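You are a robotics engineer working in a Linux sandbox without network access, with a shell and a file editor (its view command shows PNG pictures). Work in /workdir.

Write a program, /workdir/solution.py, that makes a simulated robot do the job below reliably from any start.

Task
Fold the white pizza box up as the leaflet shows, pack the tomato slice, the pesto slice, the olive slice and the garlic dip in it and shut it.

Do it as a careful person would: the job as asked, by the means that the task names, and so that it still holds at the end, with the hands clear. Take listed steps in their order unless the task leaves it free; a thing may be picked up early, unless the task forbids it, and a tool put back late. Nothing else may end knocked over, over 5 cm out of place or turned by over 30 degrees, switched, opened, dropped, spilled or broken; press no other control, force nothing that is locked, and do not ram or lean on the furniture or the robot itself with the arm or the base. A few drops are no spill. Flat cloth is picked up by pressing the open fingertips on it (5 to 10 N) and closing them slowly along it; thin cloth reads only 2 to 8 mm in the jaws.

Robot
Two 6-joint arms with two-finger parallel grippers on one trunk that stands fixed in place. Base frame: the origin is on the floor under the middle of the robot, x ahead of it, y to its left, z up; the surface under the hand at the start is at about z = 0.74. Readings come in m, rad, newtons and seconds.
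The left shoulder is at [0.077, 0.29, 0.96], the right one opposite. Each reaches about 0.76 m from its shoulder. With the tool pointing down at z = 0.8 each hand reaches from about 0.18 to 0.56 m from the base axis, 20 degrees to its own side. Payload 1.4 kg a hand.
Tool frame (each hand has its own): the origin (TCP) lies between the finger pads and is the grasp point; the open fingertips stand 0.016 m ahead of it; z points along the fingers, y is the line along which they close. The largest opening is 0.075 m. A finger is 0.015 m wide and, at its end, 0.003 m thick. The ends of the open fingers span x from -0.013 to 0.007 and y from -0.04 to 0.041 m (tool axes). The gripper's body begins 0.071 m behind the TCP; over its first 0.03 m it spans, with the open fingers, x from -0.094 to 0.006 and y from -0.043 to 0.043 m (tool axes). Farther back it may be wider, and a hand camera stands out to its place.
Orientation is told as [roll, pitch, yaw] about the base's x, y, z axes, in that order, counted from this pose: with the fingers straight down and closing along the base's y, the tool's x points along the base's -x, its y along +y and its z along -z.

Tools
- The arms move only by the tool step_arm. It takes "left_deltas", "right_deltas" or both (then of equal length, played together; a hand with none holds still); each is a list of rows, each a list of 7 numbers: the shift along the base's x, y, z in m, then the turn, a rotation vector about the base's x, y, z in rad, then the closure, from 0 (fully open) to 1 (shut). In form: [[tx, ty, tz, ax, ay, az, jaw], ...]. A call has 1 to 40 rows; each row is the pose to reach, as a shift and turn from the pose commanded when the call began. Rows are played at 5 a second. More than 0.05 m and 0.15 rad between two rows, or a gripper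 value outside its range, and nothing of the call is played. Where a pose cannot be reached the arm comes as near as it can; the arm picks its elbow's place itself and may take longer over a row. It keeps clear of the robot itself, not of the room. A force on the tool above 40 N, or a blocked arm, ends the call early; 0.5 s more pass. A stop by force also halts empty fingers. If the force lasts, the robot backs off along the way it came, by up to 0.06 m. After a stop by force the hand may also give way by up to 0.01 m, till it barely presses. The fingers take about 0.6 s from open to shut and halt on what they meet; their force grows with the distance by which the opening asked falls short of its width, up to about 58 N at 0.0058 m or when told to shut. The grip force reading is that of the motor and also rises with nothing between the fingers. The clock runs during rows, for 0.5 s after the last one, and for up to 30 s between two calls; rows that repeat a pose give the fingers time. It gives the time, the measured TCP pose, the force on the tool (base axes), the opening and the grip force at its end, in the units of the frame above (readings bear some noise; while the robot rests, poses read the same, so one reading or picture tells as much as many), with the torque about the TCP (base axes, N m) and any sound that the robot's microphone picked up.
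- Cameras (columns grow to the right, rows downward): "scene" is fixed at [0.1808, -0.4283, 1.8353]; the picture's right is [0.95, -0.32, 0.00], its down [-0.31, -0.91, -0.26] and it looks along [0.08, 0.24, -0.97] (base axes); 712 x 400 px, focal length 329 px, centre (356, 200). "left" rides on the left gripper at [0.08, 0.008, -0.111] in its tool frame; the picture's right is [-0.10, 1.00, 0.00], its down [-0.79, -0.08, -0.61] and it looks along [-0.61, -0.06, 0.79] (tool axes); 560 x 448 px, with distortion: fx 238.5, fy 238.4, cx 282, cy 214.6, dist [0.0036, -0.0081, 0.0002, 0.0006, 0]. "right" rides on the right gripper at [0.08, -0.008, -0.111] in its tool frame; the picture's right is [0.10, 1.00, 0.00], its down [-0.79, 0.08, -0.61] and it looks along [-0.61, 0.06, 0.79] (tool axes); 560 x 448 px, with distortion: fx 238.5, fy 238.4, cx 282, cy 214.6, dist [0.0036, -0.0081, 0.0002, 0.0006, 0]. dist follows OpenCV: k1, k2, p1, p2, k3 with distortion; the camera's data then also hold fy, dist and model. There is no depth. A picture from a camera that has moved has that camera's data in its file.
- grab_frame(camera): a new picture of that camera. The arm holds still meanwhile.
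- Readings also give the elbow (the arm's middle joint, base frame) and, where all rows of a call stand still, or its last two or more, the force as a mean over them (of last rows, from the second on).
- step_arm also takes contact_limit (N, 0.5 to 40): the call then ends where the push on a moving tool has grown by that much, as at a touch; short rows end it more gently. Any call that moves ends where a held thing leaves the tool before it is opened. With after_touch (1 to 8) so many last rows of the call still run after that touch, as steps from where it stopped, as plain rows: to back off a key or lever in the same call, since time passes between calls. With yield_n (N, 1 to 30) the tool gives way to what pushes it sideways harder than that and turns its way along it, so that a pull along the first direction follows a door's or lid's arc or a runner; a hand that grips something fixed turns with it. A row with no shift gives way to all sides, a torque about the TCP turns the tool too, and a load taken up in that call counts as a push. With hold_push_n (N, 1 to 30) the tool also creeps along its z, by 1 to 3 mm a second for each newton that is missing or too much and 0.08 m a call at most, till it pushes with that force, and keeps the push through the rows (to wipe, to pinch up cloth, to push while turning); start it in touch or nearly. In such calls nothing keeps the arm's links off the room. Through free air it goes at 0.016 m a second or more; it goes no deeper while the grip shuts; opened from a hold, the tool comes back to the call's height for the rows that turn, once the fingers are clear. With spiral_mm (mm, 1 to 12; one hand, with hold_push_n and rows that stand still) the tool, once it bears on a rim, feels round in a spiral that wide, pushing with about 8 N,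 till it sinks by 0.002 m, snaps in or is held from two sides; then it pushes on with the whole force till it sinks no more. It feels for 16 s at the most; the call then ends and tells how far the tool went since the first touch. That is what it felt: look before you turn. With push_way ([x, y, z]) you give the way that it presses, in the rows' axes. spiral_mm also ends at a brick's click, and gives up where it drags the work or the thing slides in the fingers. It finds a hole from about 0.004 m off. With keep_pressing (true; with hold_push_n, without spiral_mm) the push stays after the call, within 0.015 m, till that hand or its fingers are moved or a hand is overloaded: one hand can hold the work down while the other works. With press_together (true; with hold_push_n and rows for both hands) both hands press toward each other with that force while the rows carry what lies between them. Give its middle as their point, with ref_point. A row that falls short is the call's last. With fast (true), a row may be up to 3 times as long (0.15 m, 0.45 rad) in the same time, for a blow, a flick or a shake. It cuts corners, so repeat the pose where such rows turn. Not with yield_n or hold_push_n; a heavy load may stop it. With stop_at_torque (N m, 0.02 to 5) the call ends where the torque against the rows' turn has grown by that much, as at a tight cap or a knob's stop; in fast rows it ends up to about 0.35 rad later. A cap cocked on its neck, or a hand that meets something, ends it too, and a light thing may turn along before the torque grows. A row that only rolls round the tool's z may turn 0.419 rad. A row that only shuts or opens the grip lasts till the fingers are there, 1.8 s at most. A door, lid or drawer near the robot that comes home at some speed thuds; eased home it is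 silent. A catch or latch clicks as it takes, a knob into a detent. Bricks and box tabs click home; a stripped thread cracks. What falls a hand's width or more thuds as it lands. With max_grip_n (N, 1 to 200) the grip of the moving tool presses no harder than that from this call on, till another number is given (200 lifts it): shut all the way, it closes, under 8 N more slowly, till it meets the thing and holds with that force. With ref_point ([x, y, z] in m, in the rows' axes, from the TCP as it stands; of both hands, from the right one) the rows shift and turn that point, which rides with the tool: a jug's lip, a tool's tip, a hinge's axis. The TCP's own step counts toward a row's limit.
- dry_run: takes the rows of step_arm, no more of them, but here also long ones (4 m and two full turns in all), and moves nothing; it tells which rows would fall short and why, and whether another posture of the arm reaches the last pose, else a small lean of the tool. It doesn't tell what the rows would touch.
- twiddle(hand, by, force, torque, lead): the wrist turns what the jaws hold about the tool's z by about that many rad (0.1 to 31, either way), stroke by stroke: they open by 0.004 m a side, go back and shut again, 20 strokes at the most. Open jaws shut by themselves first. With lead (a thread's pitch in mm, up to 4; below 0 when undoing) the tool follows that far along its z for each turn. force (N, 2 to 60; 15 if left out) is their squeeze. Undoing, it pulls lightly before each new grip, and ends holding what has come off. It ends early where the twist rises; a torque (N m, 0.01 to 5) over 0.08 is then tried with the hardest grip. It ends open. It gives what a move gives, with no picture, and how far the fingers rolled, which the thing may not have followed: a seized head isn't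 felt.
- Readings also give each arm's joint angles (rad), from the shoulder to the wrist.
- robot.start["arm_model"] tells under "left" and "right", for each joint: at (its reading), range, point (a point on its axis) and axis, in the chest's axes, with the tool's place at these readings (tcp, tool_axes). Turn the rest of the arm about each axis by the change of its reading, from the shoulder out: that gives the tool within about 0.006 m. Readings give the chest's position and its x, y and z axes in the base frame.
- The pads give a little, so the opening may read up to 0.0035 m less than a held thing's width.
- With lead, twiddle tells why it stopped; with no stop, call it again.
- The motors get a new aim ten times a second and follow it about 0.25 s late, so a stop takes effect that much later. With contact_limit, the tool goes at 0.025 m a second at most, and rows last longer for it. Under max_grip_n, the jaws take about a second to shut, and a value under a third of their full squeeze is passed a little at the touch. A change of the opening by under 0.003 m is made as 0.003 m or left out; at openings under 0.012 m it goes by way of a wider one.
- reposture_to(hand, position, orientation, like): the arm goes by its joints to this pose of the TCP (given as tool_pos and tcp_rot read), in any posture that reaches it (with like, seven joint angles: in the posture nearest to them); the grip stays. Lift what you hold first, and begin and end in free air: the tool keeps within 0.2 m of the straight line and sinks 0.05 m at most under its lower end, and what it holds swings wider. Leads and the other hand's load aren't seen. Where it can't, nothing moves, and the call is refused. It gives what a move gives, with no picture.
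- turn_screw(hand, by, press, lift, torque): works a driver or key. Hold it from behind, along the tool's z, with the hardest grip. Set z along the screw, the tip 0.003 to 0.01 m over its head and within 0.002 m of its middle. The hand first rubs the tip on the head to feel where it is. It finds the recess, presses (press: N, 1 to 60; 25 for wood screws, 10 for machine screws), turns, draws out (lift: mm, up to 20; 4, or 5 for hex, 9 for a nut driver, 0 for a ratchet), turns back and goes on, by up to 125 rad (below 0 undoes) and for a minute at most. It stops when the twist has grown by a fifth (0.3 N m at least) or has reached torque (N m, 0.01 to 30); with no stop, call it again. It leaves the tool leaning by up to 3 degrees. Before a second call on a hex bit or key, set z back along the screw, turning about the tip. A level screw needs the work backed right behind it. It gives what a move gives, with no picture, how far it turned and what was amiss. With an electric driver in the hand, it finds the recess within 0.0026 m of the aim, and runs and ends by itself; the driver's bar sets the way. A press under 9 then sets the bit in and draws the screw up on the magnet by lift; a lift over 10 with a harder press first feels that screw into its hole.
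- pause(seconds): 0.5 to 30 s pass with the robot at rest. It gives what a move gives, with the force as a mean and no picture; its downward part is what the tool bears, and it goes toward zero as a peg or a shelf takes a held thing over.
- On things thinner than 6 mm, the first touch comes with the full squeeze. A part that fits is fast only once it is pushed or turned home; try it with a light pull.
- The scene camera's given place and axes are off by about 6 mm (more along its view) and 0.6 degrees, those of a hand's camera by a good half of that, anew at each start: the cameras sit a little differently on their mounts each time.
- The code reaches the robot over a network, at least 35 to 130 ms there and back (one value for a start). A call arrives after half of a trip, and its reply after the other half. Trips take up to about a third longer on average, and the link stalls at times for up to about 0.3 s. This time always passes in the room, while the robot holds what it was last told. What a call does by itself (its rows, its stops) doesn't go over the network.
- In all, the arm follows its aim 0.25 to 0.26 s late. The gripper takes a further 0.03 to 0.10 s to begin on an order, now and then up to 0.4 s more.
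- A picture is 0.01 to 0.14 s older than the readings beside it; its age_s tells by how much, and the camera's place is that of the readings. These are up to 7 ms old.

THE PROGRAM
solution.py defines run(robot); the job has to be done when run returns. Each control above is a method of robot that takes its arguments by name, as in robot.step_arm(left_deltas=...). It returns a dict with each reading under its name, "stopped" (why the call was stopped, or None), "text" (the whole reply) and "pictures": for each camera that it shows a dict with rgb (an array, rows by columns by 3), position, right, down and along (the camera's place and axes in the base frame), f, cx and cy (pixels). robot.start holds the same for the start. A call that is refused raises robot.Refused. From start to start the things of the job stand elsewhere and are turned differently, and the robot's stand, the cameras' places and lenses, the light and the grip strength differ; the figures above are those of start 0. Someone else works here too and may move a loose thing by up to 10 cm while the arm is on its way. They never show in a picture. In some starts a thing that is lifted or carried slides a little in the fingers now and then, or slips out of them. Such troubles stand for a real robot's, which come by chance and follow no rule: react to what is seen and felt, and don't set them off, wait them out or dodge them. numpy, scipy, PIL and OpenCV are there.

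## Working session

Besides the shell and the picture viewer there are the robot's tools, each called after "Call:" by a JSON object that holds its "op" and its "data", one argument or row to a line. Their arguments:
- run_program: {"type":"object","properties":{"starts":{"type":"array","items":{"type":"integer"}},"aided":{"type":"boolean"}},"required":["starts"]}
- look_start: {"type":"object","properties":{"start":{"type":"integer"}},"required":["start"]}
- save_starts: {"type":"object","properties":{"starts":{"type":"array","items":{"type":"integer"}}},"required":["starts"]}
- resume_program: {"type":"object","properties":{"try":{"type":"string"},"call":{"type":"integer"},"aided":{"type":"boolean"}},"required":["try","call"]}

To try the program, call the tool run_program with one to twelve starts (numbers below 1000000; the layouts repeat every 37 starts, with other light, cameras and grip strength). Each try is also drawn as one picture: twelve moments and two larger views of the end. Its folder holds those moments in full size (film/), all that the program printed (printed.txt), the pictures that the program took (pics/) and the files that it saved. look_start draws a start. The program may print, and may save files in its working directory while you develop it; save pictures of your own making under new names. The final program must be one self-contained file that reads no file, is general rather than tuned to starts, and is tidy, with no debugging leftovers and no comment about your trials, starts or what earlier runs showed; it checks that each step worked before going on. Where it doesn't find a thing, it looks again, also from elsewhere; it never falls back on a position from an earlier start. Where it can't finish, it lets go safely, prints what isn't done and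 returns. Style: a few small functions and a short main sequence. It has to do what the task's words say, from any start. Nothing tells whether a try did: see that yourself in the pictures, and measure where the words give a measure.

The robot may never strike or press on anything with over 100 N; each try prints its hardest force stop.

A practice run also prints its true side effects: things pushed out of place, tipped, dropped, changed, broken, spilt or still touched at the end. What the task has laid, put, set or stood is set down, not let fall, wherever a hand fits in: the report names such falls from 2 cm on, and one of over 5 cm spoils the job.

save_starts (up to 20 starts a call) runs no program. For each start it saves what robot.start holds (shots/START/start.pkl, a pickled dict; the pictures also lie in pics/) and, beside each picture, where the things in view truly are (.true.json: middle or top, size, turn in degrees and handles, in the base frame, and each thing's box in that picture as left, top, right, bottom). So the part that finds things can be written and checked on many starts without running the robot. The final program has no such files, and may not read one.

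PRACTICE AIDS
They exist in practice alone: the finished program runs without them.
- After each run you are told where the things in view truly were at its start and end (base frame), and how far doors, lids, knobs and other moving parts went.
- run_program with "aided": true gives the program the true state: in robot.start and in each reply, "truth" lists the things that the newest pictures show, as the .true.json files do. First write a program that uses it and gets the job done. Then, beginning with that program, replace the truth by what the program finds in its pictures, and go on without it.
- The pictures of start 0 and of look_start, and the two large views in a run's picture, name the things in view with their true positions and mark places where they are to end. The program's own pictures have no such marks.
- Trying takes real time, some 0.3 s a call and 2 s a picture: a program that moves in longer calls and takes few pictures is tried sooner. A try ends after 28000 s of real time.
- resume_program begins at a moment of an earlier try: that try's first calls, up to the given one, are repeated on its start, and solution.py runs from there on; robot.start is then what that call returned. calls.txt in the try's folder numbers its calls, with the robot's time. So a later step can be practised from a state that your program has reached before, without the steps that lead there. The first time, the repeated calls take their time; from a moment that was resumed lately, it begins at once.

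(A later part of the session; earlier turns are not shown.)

View /workdir/v/a.png

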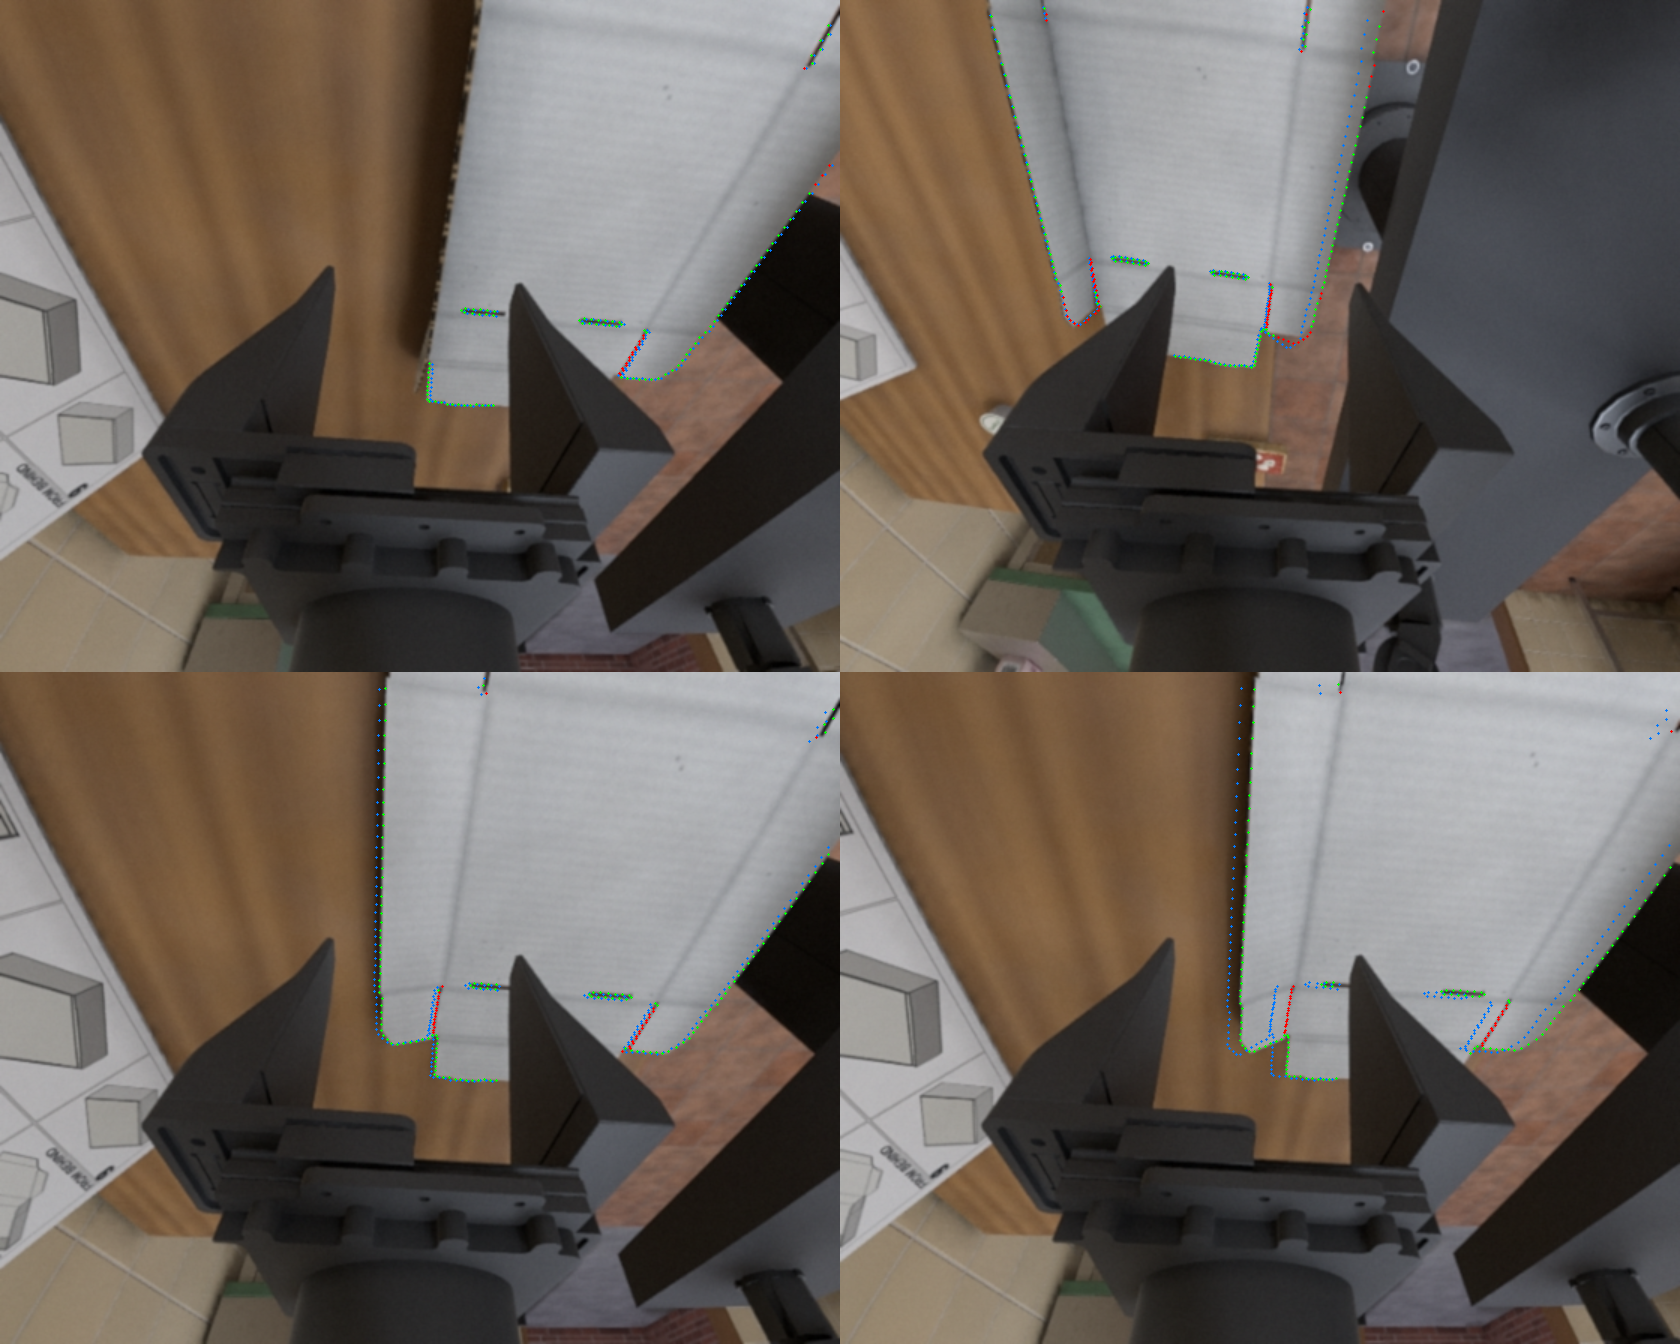

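```bash
cd /workdir && ls && cat mk.sh && wc -l src/* && cat src/a_arm.py src/b_box.py
```

```text
__pycache__
base.py
cal1.py
cal2.py
cal3.py
cal4.py
dev.py
e1.py
e2.py
e3.py
e4.py
e5.py
e6.py
e7.py
e8.py
e9.py
flat.py
geo0.py
kin.py
lay.py
mk.sh
mont.py
mount.py
ov.py
pics
prim.py
rect.py
runs
shots
solution.py
src
st1.py
start0
t1.py
t2.py
t3.py
t4.py
t5.py
v
x1.py
#!/bin/bash
cat /workdir/src/[a-w]_*.py /workdir/src/y_dev.py /workdir/$1 > /workdir/solution.py && python3 -m py_compile /workdir/solution.py
  192 src/a_arm.py
  107 src/b_box.py
  200 src/c_see.py
   36 src/d_find.py
   90 src/e_job.py
  121 src/f_fold.py
   45 src/y_dev.py
  791 total
"""Folds the pizza box, packs the three slices and the dip, and shuts the lid.

Lengths are in mm, angles in degrees unless named otherwise, forces in N.
The box frame has its origin under the middle of the floor panel, Y toward the
front wall and X to the side that is farther from the robot.
"""
from collections import namedtuple

import cv2
import numpy as np
from scipy.ndimage import map_coordinates
from scipy.spatial.transform import Rotation

X, Y, Z = np.eye(3)
TABLE = 740.0
HANDS = ("left", "right")
DOWN = np.diag([-1.0, 1.0, -1.0])


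class Failed(Exception):
    """A step cannot be finished."""


def spin(vector):
    """Rotation matrix of a rotation vector in rad."""
    return cv2.Rodrigues(np.asarray(vector, float))[0]


def turn(axis, degrees):
    return spin(np.multiply(axis, np.radians(degrees)))


def between(start, end):
    """Rotation vector in rad that takes one orientation to another."""
    return Rotation.from_matrix(end @ start.T).as_rotvec()


def sin(degrees):
    return np.sin(np.radians(degrees))


def cos(degrees):
    return np.cos(np.radians(degrees))


def unit(vector):
    return vector / (np.linalg.norm(vector, axis=-1, keepdims=True) + 1e-12)


# ---------------------------------------------------------------- the arms

SHOULDER = {"left": np.array([60.0, 300, 960]), "right": np.array([60.0, -300, 960])}
UPPER, FORE, WRIST, ELBOW_BEND = 264.0, 252.2, 74.0, 0.2403
WRIST_TO_TCP = np.array([44.0, 0, 166.3])
JOINT_LIMIT = np.array([2.5, 2.059, 3.054, 1.536, 1.536, 2.059])
STIFFNESS = np.array([360, 360, 360, 14, 14, 10]) * 1e3      # of the joints, N mm per rad
FLEX = np.array([0, 0.5, 1.2, 9, 9, 0]) * 1e-6               # bending the motors do not read, rad per N mm
TIP, OPEN = 15.5, 75.0

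# A place for the hand: tool point `at` is at `point` and pushes on what it touches with `push`.
Aim = namedtuple("Aim", "point rot gap at push", defaults=(OPEN, (0, 0, TIP), (0, 0, 0)))


def joints(hand, pos, rot):
    """Joint angles in rad for a TCP pose, and how far (rad) they keep from their limits."""
    wrist = pos - rot @ WRIST_TO_TCP - SHOULDER[hand]
    azimuth = np.arctan2(wrist[1], wrist[0])
    local = spin(-azimuth * Z) @ rot
    pitch = np.arctan2(local[0, 2], local[2, 2]) % (2 * np.pi)
    side = np.arcsin(np.clip(local[1, 2], -1, 1))
    rest = (spin(pitch * Y) @ spin(-side * X)).T @ local
    out = np.hypot(*wrist[:2]) - 20 - WRIST * np.sin(pitch)
    up = wrist[2] - WRIST * np.cos(pitch)
    span = np.hypot(out, up)
    elbow = np.arccos(np.clip((span ** 2 - UPPER ** 2 - FORE ** 2) / (2 * UPPER * FORE), -1, 1))
    lift = np.arctan2(out, up) - np.arctan2(FORE * np.sin(elbow), UPPER + FORE * np.cos(elbow))
    q = np.array([azimuth, lift, elbow + ELBOW_BEND, pitch - lift - elbow - ELBOW_BEND, side,
                  np.arctan2(rest[1, 0], rest[0, 0])])
    return q, min((UPPER + FORE - span) / 100, *(JOINT_LIMIT - abs(q)))


def links(hand, q):
    """TCP pose, and a point on each joint's axis and its direction."""
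    base = spin(q[0] * Z)
    shoulder = SHOULDER[hand] + base @ (20 * X)
    elbow = shoulder + base @ spin(q[1] * Y) @ (UPPER * Z)
    knuckle = elbow + base @ spin((q[1] + q[2] - ELBOW_BEND) * Y) @ (FORE * Z)
    pitched = base @ spin(q[1:4].sum() * Y)
    wrist = knuckle + pitched @ (WRIST * Z)
    rot = pitched @ spin(-q[4] * X) @ spin(q[5] * Z)
    points = np.array([SHOULDER[hand], shoulder, elbow, knuckle, wrist, wrist])
    axes = np.array([Z, base @ Y, base @ Y, base @ Y, -pitched @ X, rot @ Z])
    return wrist + rot @ WRIST_TO_TCP, rot, points, axes


def torques(hand, q, point=(0, 0, 0), force=(0, 0, 0)):
    """Joint torques in N mm from the arm's weight, and from a force on the tool."""
    _, rot, points, axes = links(hand, q)

    def moments(place, load):
        return np.sum(np.cross(place - points, load) * axes, axis=1)

    masses = ((2, 1.5, points[1:3].mean(0)), (3, 1.5, points[2:4].mean(0)), (4, 0.4, points[4]),
              (5, 0.8, points[4] + rot @ (10, 0, 80)))
    weight = sum(moments(place, -9.8 * mass * Z) * (np.arange(6) < upto) for upto, mass, place in masses)
    return weight, moments(point, force)


def true_pose(hand, q, fault):
    """Where the TCP is when the motors read q; fault holds joint offsets, base tilt and a shift."""
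    pos, rot, _, _ = links(hand, q + fault[:6] + FLEX * torques(hand, q)[0])
    tilt = spin(fault[6:9])
    return SHOULDER[hand] + tilt @ (pos - SHOULDER[hand]) + fault[9:12], tilt @ rot


def read_pose(reply, hand):
    return (np.multiply(reply[hand + "_tool_pos"], 1000),
            Rotation.from_euler("xyz", reply[hand + "_tcp_rot"]).as_matrix() @ DOWN)


class Arm:
    """Moves one hand to true places, allowing for its faults and for the give of its joints."""

    def __init__(self, robot, hand, fault):
        self.robot, self.hand, self.fault = robot, hand, fault
        self.reply = robot.start
        self.ordered = read_pose(robot.start, hand)
        self.ordered_gap = OPEN

    @property
    def gap(self):
        return self.reply[self.hand + "_finger_gap"] * 1000

    @property
    def force(self):
        return np.array(self.reply[self.hand + "_force"])

    def where(self, at=(0, 0, TIP)):
        """True place of a tool point, and the tool's orientation."""
        pos, rot = true_pose(self.hand, joints(self.hand, *read_pose(self.reply, self.hand))[0], self.fault)
        return pos + rot @ at, rot

    def order_for(self, aim):
        """Joint angles to order for an aim, their margin to the arm's limits, and the angles that will be read."""
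        tilt = spin(-self.fault[6:9])
        pos = aim.point - aim.rot @ aim.at - self.fault[9:12]
        q, margin = joints(self.hand, SHOULDER[self.hand] + tilt @ (pos - SHOULDER[self.hand]), tilt @ aim.rot)
        weight, load = torques(self.hand, q, aim.point, aim.push)
        read = q - self.fault[:6] - FLEX * (weight - load)
        order = read + load / STIFFNESS
        return order, min(margin, *(JOINT_LIMIT - abs(order)), order[2] - ELBOW_BEND - 0.1), read

    def miss(self, aim):
        """How far the tool point lies from its aim."""
        (pos, rot), (due, due_rot, _, _) = read_pose(self.reply, self.hand), links(self.hand, self.order_for(aim)[2])
        return pos - due + (rot - due_rot) @ aim.at

    def margin(self, aims):
        return min(self.order_for(aim)[1] for aim in aims)

    def poses_to(self, start, q, speed):
        """Poses from start to the joint angles q: straight, or by the joints where the turn is large."""
        end, q0 = links(self.hand, q)[:2], joints(self.hand, *start)[0]
        shift, swing = end[0] - start[0], between(start[1], end[1])
        if abs(q - q0)[[0, 4, 5]].max() > 0.6:
            count = int(max(abs(q - q0).sum() / 0.14, np.linalg.norm(shift) / 25)) + 1
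            return [links(self.hand, q0 + (q - q0) * (i + 1) / count)[:2] for i in range(count)]
        count = int(max(np.linalg.norm(shift) * 5 / speed, np.linalg.norm(swing) / min(0.14, speed / 700))) + 1
        return [(start[0] + shift * (i + 1) / count, spin(swing * (i + 1) / count) @ start[1]) for i in range(count)]

    def move(self, aims, speed=180, wait=0.0, **options):
        """Goes through the aims at speed mm/s and rests wait seconds; False if it was stopped."""
        steps = [(self.ordered, self.ordered_gap)]
        for aim in aims:
            q, margin, _ = self.order_for(aim)
            if margin < 0:
                raise Failed(f"the {self.hand} arm does not reach {np.round(aim.point)}")
            poses = self.poses_to(steps[-1][0], q, speed)
            steps += zip(poses, np.linspace(steps[-1][1], aim.gap, len(poses) + 1)[1:])
        steps = steps[1:] + steps[-1:] * round(wait * 5)
        return all(self.play(steps[i:i + 40], options) for i in range(0, len(steps), 40))

    def play(self, steps, options):
        start = self.ordered
        rows = [np.r_[(pos - start[0]) / 1000, between(start[1], rot), np.clip(1 - gap / OPEN, 0, 1)].tolist()
                for (pos, rot), gap in steps]
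        self.reply = self.robot.step_arm(**{self.hand + "_deltas": rows}, **options)
        self.ordered, self.ordered_gap = steps[-1]
        done = not self.reply["stopped"] and "out of reach" not in self.reply["text"]
        if not done:
            self.ordered = read_pose(self.reply, self.hand)
        return done


# ---------------------------------------------------------------- the blank

CARD = 3.0
# A panel hangs on its parent by a crease through `hinge`; flat, it extends from there along `out`.
Panel = namedtuple("Panel", "parent hinge out corners")


def whole(half):
    return half + [(-x, y) for x, y in half[::-1]]


def blank():
    panels = {
        "floor": Panel(None, (0, 0), (0, 1), whole([(91.5, 96.5), (91.5, -96.5)])),
        "front wall": Panel("floor", (0, 96.5), (0, 1), whole([(93, 149.5), (93, 96.5)])),
        "wall top": Panel("front wall", (0, 149.5), (0, 1), whole([(88.5, 156.5), (88.5, 149.5)])),
        "inner wall": Panel("wall top", (0, 156.5), (0, 1), whole([(85, 207), (88, 156.5)])),
        "back wall": Panel("floor", (0, -96.5), (0, -1), whole([(91.5, -96.5), (91.5, -149.5)])),
        "lid": Panel("back wall", (0, -149.5), (0, -1), whole([(87, -149.5), (87, -333)])),
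        "flap": Panel("lid", (0, -333), (0, -1), whole([(82, -333), (70, -378)])),
    }
    ear = [(94.5, 93), (94.5, 152), (131, 152), (143, 134), (143, 93)]
    wing = [(87, -155), (95, -157), (104, -163), (113, -173), (122, -185), (132, -204), (132, -309), (87, -326)]
    for name, s in (("far", 1), ("near", -1)):
        side = name + " side"
        panels[side] = Panel("floor", (91.5 * s, 0), (s, 0), [(x * s, y) for x, y in
                                                              ((91.5, 93), (145, 93), (145, -93), (91.5, -93))])
        panels[name + " wing"] = Panel("lid", (87 * s, -250), (s, 0), [(x * s, y) for x, y in wing])
        for end, e in (("front", 1), ("back", -1)):
            panels[f"{name} {end} ear"] = Panel(side, (118 * s, 93 * e), (0, e), [(x * s, y * e) for x, y in ear])
    return {name: p._replace(corners=np.float32(p.corners)) for name, p in panels.items()}


PANELS = blank()
NAMES = list(PANELS)


def panel_edges():
    """Points round each panel: its number, the panel creased to it there (or -1), flat place and outward direction."""
    found = []
    slots = [np.float32([(s - 18.3, 87.3), (s + 18.3, 87.3), (s + 18.3, 91.7), (s - 18.3, 91.7)]) for s in (-50.4, 50.4)]
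    shapes = [(i, p.corners, 1) for i, p in enumerate(PANELS.values())] + [(0, slot, -1) for slot in slots]
    for number, corners, sense in shapes:
        for a, b in zip(corners, np.roll(corners, -1, 0)):
            out = unit(b - a)[::-1] * (1, -1) * sense * np.sign(cv2.contourArea(corners, True))
            count = max(1, int(np.linalg.norm(b - a) / 6))
            for point in a + np.outer((np.arange(count) + 0.5) / count, b - a):
                partner = max(i if i != number and cv2.pointPolygonTest(p.corners, tuple(point + 0.5 * out), False) >= 0
                              else -1 for i, p in enumerate(PANELS.values()))
                beyond = 1.0 if partner >= 0 else 2.5 * (point[1] > 206.9 and 34 < abs(point[0]) < 66)
                found.append((number, partner, *(point + beyond * out), 0, *out, 0))
    found = np.array(found)
    return found[:, 0].astype(int), found[:, 1].astype(int), found[:, 2:5], found[:, 5:]


EDGE_PANEL, EDGE_PARTNER, EDGE_POINT, EDGE_OUT = panel_edges()


def lineage(name):
    return [] if name is None else [name] + lineage(PANELS[name].parent)


CARRIES = np.array([[other in lineage(name) for other in NAMES] for name in NAMES])


def panel_frames(place, angles):
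    """Origin and axes of each panel's flat coordinates, for the box at (x, y, yaw) with these crease angles."""
    frames = {None: (np.array([place[0], place[1], TABLE + CARD / 2]), turn(Z, place[2]))}
    for (name, panel), angle in zip(PANELS.items(), angles):
        origin, axes = frames[panel.parent]
        hinge, fold = np.r_[panel.hinge, 0], turn(np.cross([*panel.out, 0], Z), angle)
        frames[name] = origin + axes @ (hinge - fold @ hinge), axes @ fold
    return np.array([frames[n][0] for n in NAMES]), np.array([frames[n][1] for n in NAMES])


def hidden(points, eye, origins, axes):
    """Which points lie behind a panel, seen from the eye."""
    covered = np.zeros(len(points), bool)
    for panel, origin, frame in zip(PANELS.values(), origins, axes):
        far, near = (points - origin) @ frame, (eye - origin) @ frame
        cross = far + (near - far) * (far[:, 2] / (far[:, 2] - near[2] + 1e-9))[:, None]
        sides = np.roll(panel.corners, -1, 0) - panel.corners
        arms = cross[:, None, :2] - panel.corners
        wind = sides[:, 0] * arms[..., 1] - sides[:, 1] * arms[..., 0]
        covered |= (far[:, 2] * near[2] < 0) & ((wind > 0).all(1) | (wind < 0).all(1))
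    return covered


def hand_points(gap):
    """Points on the gripper and its camera, in the tool frame."""
    points = [(x, y, z) for x in np.linspace(-94, 6, 5) for y in (-45, 0, 45) for z in (-71, -101)]
    points += [(x, y, z) for x in (-73, -44, -15, 30) for y in (-25, 25) for z in (-130, -180)]
    points += [(x, y, z) for x in (65, 100) for y in (-22, 22) for z in (-105, -135)]
    for z, back, thick in ((0, -20, 7), (-22, -40, 13), (-39, -60, 19), (-54, -94, 24)):
        points += [(x, s * (gap / 2 + thick), z) for x in (back, back / 2, 6) for s in (1, -1)]
    return np.array(points, float)


def distance_to(points, panel, origin, frame):
    """Distances of points from a panel's middle plane, within its outline."""
    local = (points - origin) @ frame
    outward = unit(np.roll(panel.corners, -1, 0) - panel.corners)[:, ::-1] * (1, -1)
    outward = outward * np.sign(cv2.contourArea(panel.corners, True))
    beyond = np.sum((local[:, None, :2] - panel.corners) * outward, -1).max(1)
    return np.hypot(np.maximum(beyond, 0), local[:, 2])
```

```bash
cd /workdir && cat src/c_see.py src/d_find.py
```

```text
# ---------------------------------------------------------------- seeing

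PLACE, ANGLES, SLACK = slice(0, 3), slice(3, 18), slice(18, 24)
MOUNT = {"scene": slice(24, 30), "left": slice(30, 36), "right": slice(36, 42)}
FAULT = {"left": slice(42, 54), "right": slice(54, 66)}
FINGER = np.array([(-51.7, 39.5, -39.6), (-9.8, 37.7, 9.6), (3.5, 38.9, 16.3), (3.5, 41.9, 16.8), (3.5, 46.4, -10.4),
                   (3.5, 64.5, -52.8)])                     # outline of an open finger, tool frame


def told_pose(picture):
    axes = np.array([picture["right"], picture["down"], picture["along"]]).T
    return np.multiply(picture["position"], 1000), Rotation.from_matrix(axes).as_matrix()


def project(picture, eye, axes, points):
    local = (points - eye) @ axes
    flat = local[..., :2] / np.maximum(local[..., 2:], 1)
    k1, k2 = picture.get("dist", (0, 0))[:2]
    r2 = np.minimum((flat ** 2).sum(-1, keepdims=True), 3)
    return flat * (1 + k1 * r2 + k2 * r2 ** 2) * picture["f"] + (picture["cx"] - 0.5, picture["cy"] - 0.5)


def peak(before, top, after):
    """Offset of a parabola's vertex from the middle of three samples."""
    return np.clip(0.5 * (before - after) / (before - 2 * top + after - 1e-6), -1, 1)


def slopes(function, state, indices):
    base, steps = function(state), np.eye(len(state))[indices] * 1e-4
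    table = np.zeros((len(base), len(state)))
    table[:, indices] = np.transpose([function(state + step) - base for step in steps]) / 1e-4
    return table


def find_edges(image, pixels, normals, reach):
    """How far along each normal white card gives way to something brown or dark, and whether it does."""
    steps = np.arange(-reach - 3.5, reach + 3.6, 0.5)
    line = pixels[:, None] + normals[:, None] * steps[:, None]
    red, blue = (map_coordinates(image[..., c], [line[..., 1], line[..., 0]], order=1, mode="nearest") for c in (0, 2))
    warm = (red - blue) / (red + 20)
    fall = blue[:, 4:-8] - blue[:, 8:-4]
    ends = (np.maximum(warm[:, 12:], warm[:, 9:-3]) - warm[:, :-12] > 0.11) | (blue[:, 9:-3] < 0.72 * blue[:, :-12])
    ends &= warm[:, 1:-11] < 0.3
    strength = np.minimum(fall / (blue[:, 2:-10] + 30), 0.3) * ends * (1 - 0.4 * abs(steps[6:-6]) / reach)
    rows, best = np.arange(len(line)), strength.argmax(1)
    found = strength[rows, best] > 0.08
    for _ in range(4):
        best = np.clip(best, 1, fall.shape[1] - 2)
        around = [fall[rows, best + k] for k in (-1, 0, 1)]
        offset = steps[6 + best] + 0.5 * peak(*around)
        best = best + np.argmax(around, 0) - 1
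    return offset, found


class Sight:
    """Keeps track of the box's place and creases, and of the faults of arms and cameras (a Kalman filter)."""

    def __init__(self, robot):
        self.robot = robot
        self.state, spread = np.zeros(66), np.zeros(66)
        spread[PLACE], spread[ANGLES], spread[MOUNT["scene"]] = (40, 40, 5), 0.2, [8] * 3 + [0.012] * 3
        self.mount = {}
        for hand in HANDS:
            spread[MOUNT[hand]] = [3.5] * 3 + [0.006] * 3
            spread[FAULT[hand]] = [0.015] * 3 + [0.03] * 3 + [0.01] * 3 + [1.5] * 3
            self.state[FAULT[hand]][7] = -0.02
        self.cover = np.diag(spread ** 2)

    def angle(self, name):
        return self.state[ANGLES][NAMES.index(name)]

    def expect(self, name, angle, spread):
        """A crease was worked on: it should now stand near this angle."""
        index = ANGLES.start + NAMES.index(name)
        self.state[index], self.cover[index], self.cover[:, index] = angle, 0, 0
        self.cover[index, index] = spread ** 2

    def loosen(self, shift, twist):
        self.cover[PLACE, PLACE] += np.diag([shift, shift, twist]) ** 2

    def camera(self, name, picture, state):
        """True place and axes of the camera that took a picture."""
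        eye, axes = told_pose(picture)
        error, slack = state[MOUNT[name]], state[SLACK]
        if name == "scene":
            return eye + error[:3], spin(error[3:]) @ axes
        offset, facing = self.mount[name]
        rot = axes @ facing.T
        pos, rot = true_pose(name, joints(name, eye - rot @ offset, rot)[0], state[FAULT[name]])
        return pos + rot @ (offset + error[:3]) + slack[:3], spin(slack[3:]) @ rot @ spin(error[3:]) @ facing

    def correct(self, state, table, misses, weights):
        """The state and covariance that agree best with the belief and with these measurements."""
        gain = np.linalg.solve(np.eye(66) + self.cover @ (table.T * weights) @ table, self.cover)
        return self.state + gain @ (table.T * weights) @ (misses + table @ (state - self.state)), (gain + gain.T) / 2

    def learn_mount(self, hand, picture):
        """Finds how the hand's camera sits, from where the open fingertips show."""
        offset, facing = self.mount[hand]
        light = picture["rgb"].max(2).astype(np.float32)

        def outlines(state):
            error = state[MOUNT[hand]]
            return np.array([project(picture, offset + error[:3], spin(error[3:]) @ facing, FINGER * (1, s, 1))
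                             for s in (1, -1)])

        misses = []
        for outline in outlines(self.state):
            x, y = np.round(outline[2]).astype(int) - (16, 8)
            shape = cv2.fillPoly(np.ones((256, 256), np.float32), [np.int32((outline - (x, y) + 0.5) * 8)], 0)
            window = light[y - 25:y + 57, x - 25:x + 57]
            match = cv2.matchTemplate(np.minimum(window, 0.5 * (np.median(window) + window.min())),
                                      cv2.resize(shape, (32, 32), interpolation=cv2.INTER_AREA), cv2.TM_CCOEFF_NORMED)
            v, u = np.add(np.unravel_index(match[1:-1, 1:-1].argmax(), (49, 49)), 1)
            if match[v, u] < 0.8:
                return
            misses += [u - 25 + peak(*match[v, u - 1:u + 2]), v - 25 + peak(*match[v - 1:v + 2, u])]
        table = slopes(lambda state: outlines(state)[:, 2].ravel(), self.state, np.r_[MOUNT[hand]])
        self.state[:], self.cover = self.correct(self.state, table, np.array(misses), np.full(4, 1.0))

    def clear_view(self, name, picture):
        """Mask of the picture without its border and without the open gripper."""
        clear = np.zeros(picture["rgb"].shape[:2], np.uint8)
        clear[4:-4, 4:-4] = 1
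        if name in HANDS:
            offset, facing = self.mount[name]
            finger = np.vstack([FINGER, (-94, 45, -54), (5, 45, -71), (5, 64, -63)])
            body = np.array([(x, y, z) for x in (-94, 8) for y in (-47, 47) for z in (-69, -120)])
            for part in (finger, finger * (1, -1, 1), body):
                pixels = project(picture, offset + self.state[MOUNT[name]][:3], facing, part)
                hull = cv2.convexHull(np.int32(np.clip(pixels, -2000, 2000)))
                cv2.polylines(cv2.fillConvexPoly(clear, hull, 0), [hull], True, 0, 9)
        return clear

    def edges(self, shot, eye, axes, state):
        """The card's edges that should show: their numbers, places, pixels, and outward normals in the picture."""
        origins, frames = panel_frames(state[PLACE], state[ANGLES])
        frame = frames[EDGE_PANEL]
        points = origins[EDGE_PANEL] + np.einsum("nij,nj->ni", frame, EDGE_POINT)
        out, face, sight = np.einsum("nij,nj->ni", frame, EDGE_OUT), frame[:, :, 2], unit(eye - points)
        facing, partner = np.sum(sight * face, 1), np.sum(sight * frames[EDGE_PARTNER, :, 2], 1)
        points = points + face * np.sign(facing)[:, None] * CARD / 2
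        pixels = project(shot, eye, axes, points)
        normals = unit(project(shot, eye, axes, points + np.cross(face, out)) - pixels)[:, ::-1] * (1, -1)
        normals *= np.sign(np.sum(normals * (project(shot, eye, axes, points + out) - pixels), 1))[:, None]
        shown = ((map_coordinates(shot["clear"], pixels.T[::-1], order=0) > 0) & ((points - eye) @ axes[:, 2] > 40)
                 & (abs(facing) > 0.15) & ((EDGE_PARTNER < 0) | (facing * partner < 0)))
        shown[shown] = ~hidden((points - 2 * out)[shown], eye, origins, frames)
        return np.flatnonzero(shown), points[shown], pixels[shown], normals[shown], origins, frames

    def settle(self, name, shot, state, reaches, ignored=()):
        """Draws the model's edges onto those in the picture."""
        def pose(guess):
            place, axes = self.camera(name, shot, guess)
            return np.r_[place, between(first, axes)]

        first = self.camera(name, shot, state)[1]
        camera_slopes = slopes(pose, state, np.r_[SLACK, MOUNT[name], FAULT.get(name, slice(0, 0))])
        for reach in reaches:
            eye, axes = self.camera(name, shot, state)
            numbers, points, pixels, normals, origins, frames = self.edges(shot, eye, axes, state)
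            misses, found = find_edges(shot["smooth"], pixels, normals, reach)
            carried = CARRIES[EDGE_PANEL[numbers]]
            found &= ~carried[:, list(ignored)].any(1)
            pull = np.stack([np.sum((project(shot, eye, axes, points + 0.1 * e) - pixels) * normals, 1) * 10
                             for e in (X, Y, Z)], 1)
            table = -np.c_[pull, np.cross(points - eye, pull)] @ camera_slopes
            table[:, PLACE] = np.c_[pull[:, :2], np.radians(np.cross(points - origins[0], pull)[:, 2])]
            for i, panel in list(enumerate(PANELS.values()))[1:]:
                moment = np.cross(points - origins[i] - frames[i] @ [*panel.hinge, 0], pull)
                table[:, ANGLES.start + i] = np.radians(moment @ frames[i] @ np.cross([*panel.out, 0], Z)) * carried[:, i]
            start = state
            for scale in np.maximum(reach / np.array([2, 3, 5, 7]), 0.6):
                left = misses - table @ (state - start)
                state, cover = self.correct(state, table, left, found / (1 + (left / scale) ** 2) ** 1.5 / (2.5 * scale) ** 2)
        return state, cover, numbers, found & (abs(left) < 1.2)

    def agreement(self, name, shot, state):
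        """How many of the model's edge points the picture bears out."""
        _, _, pixels, normals, _, _ = self.edges(shot, *self.camera(name, shot, state), state)
        misses, found = find_edges(shot["smooth"], pixels, normals, 4)
        return np.sum(found * np.exp(-misses ** 2 / 8) - 0.2)

    def fit(self, name, picture):
        """Updates the belief from one picture; gives the numbers of the edges in view and which were met."""
        shot = dict(picture, clear=self.clear_view(name, picture),
                    smooth=cv2.GaussianBlur(picture["rgb"].astype(np.float32), (0, 0), 0.7))
        self.state[SLACK], self.cover[SLACK], self.cover[:, SLACK] = 0, 0, 0
        self.cover[SLACK, SLACK] = np.diag([1.2] * 3 + [0.005] * 3) ** 2
        unsure = np.flatnonzero(np.diag(self.cover)[ANGLES] > 6 ** 2)
        state = self.settle(name, shot, self.state, (30, 20, 12, 8, 5, 3), unsure)[0]
        for index in np.tile(ANGLES.start + unsure, 1 + (len(unsure) > 1)):
            spread = self.cover[index, index] ** 0.5
            state[index] = self.state[index]
            tries = {off: state + np.eye(66)[index] * off for off in np.arange(-3 * spread, 3 * spread, 2.5)}
            state = tries[max(tries, key=lambda off: self.agreement(name, shot, tries[off]) - (off / spread) ** 2)]
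        self.state[:], self.cover, numbers, met = self.settle(name, shot, state, (5, 3, 2))
        return numbers, met


def top_view(picture, eye, axes, corner, size, cell, height=TABLE):
    """The picture laid onto a level plane (rows along x, columns along y), and where it has something to show."""
    grid = np.stack([*np.mgrid[:size[0], :size[1]] * cell + np.reshape(corner, (2, 1, 1)), np.full(size, height)], -1)
    pixels = project(picture, eye, axes, grid).astype(np.float32)
    inside = ((pixels > 0) & (pixels < np.subtract(picture["rgb"].shape[1::-1], 1))).all(-1)
    view = cv2.remap(picture["rgb"], pixels, None, cv2.INTER_LINEAR).astype(np.float32)
    return view, inside & ((grid - eye) @ axes[:, 2] > 40)


def stencil(shapes, yaw, half, cell):
    """Flat shapes turned by yaw, drawn about the middle of a square top view."""
    mask = np.zeros((2 * half + 1, 2 * half + 1), np.uint8)
    for corners in shapes:
        cells = (corners @ turn(Z, yaw)[:2, :2].T / cell + half)[:, ::-1]
        cv2.fillPoly(mask, [np.int32(np.round(cells * 16))], 1, shift=4)
    return mask.astype(np.float32)


def find_blank(picture, eye, axes):
    """How well the flat blank is matched in a picture (up to 2), and its place."""
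    corner, cell = np.array([0, -900]), 6
    view, inside = top_view(picture, eye, axes, corner, (160, 260), cell)
    warm = (view[..., 0] - view[..., 2]) / (view[..., 0] + 20)
    card = inside & (warm < 0.22) & (view[..., 2] > 0.55 * np.percentile(view[..., 2][inside], 97))
    look = np.float32(card) - (inside & (warm > 0.28))
    best = (-1, None)
    for yaw in range(-60, 61, 3):
        shape = cv2.dilate(stencil([p.corners for p in PANELS.values()], yaw, 72, cell), None)
        rim = cv2.dilate(shape, None, iterations=4) - shape
        shape = cv2.erode(shape, None)
        score = cv2.filter2D(look, -1, shape / shape.sum() - rim / rim.sum(), borderType=cv2.BORDER_CONSTANT)
        spot = np.unravel_index(score.argmax(), score.shape)
        best = max(best, (score[spot], (*(corner + np.multiply(spot, cell)), yaw)), key=lambda found: found[0])
    return best
```

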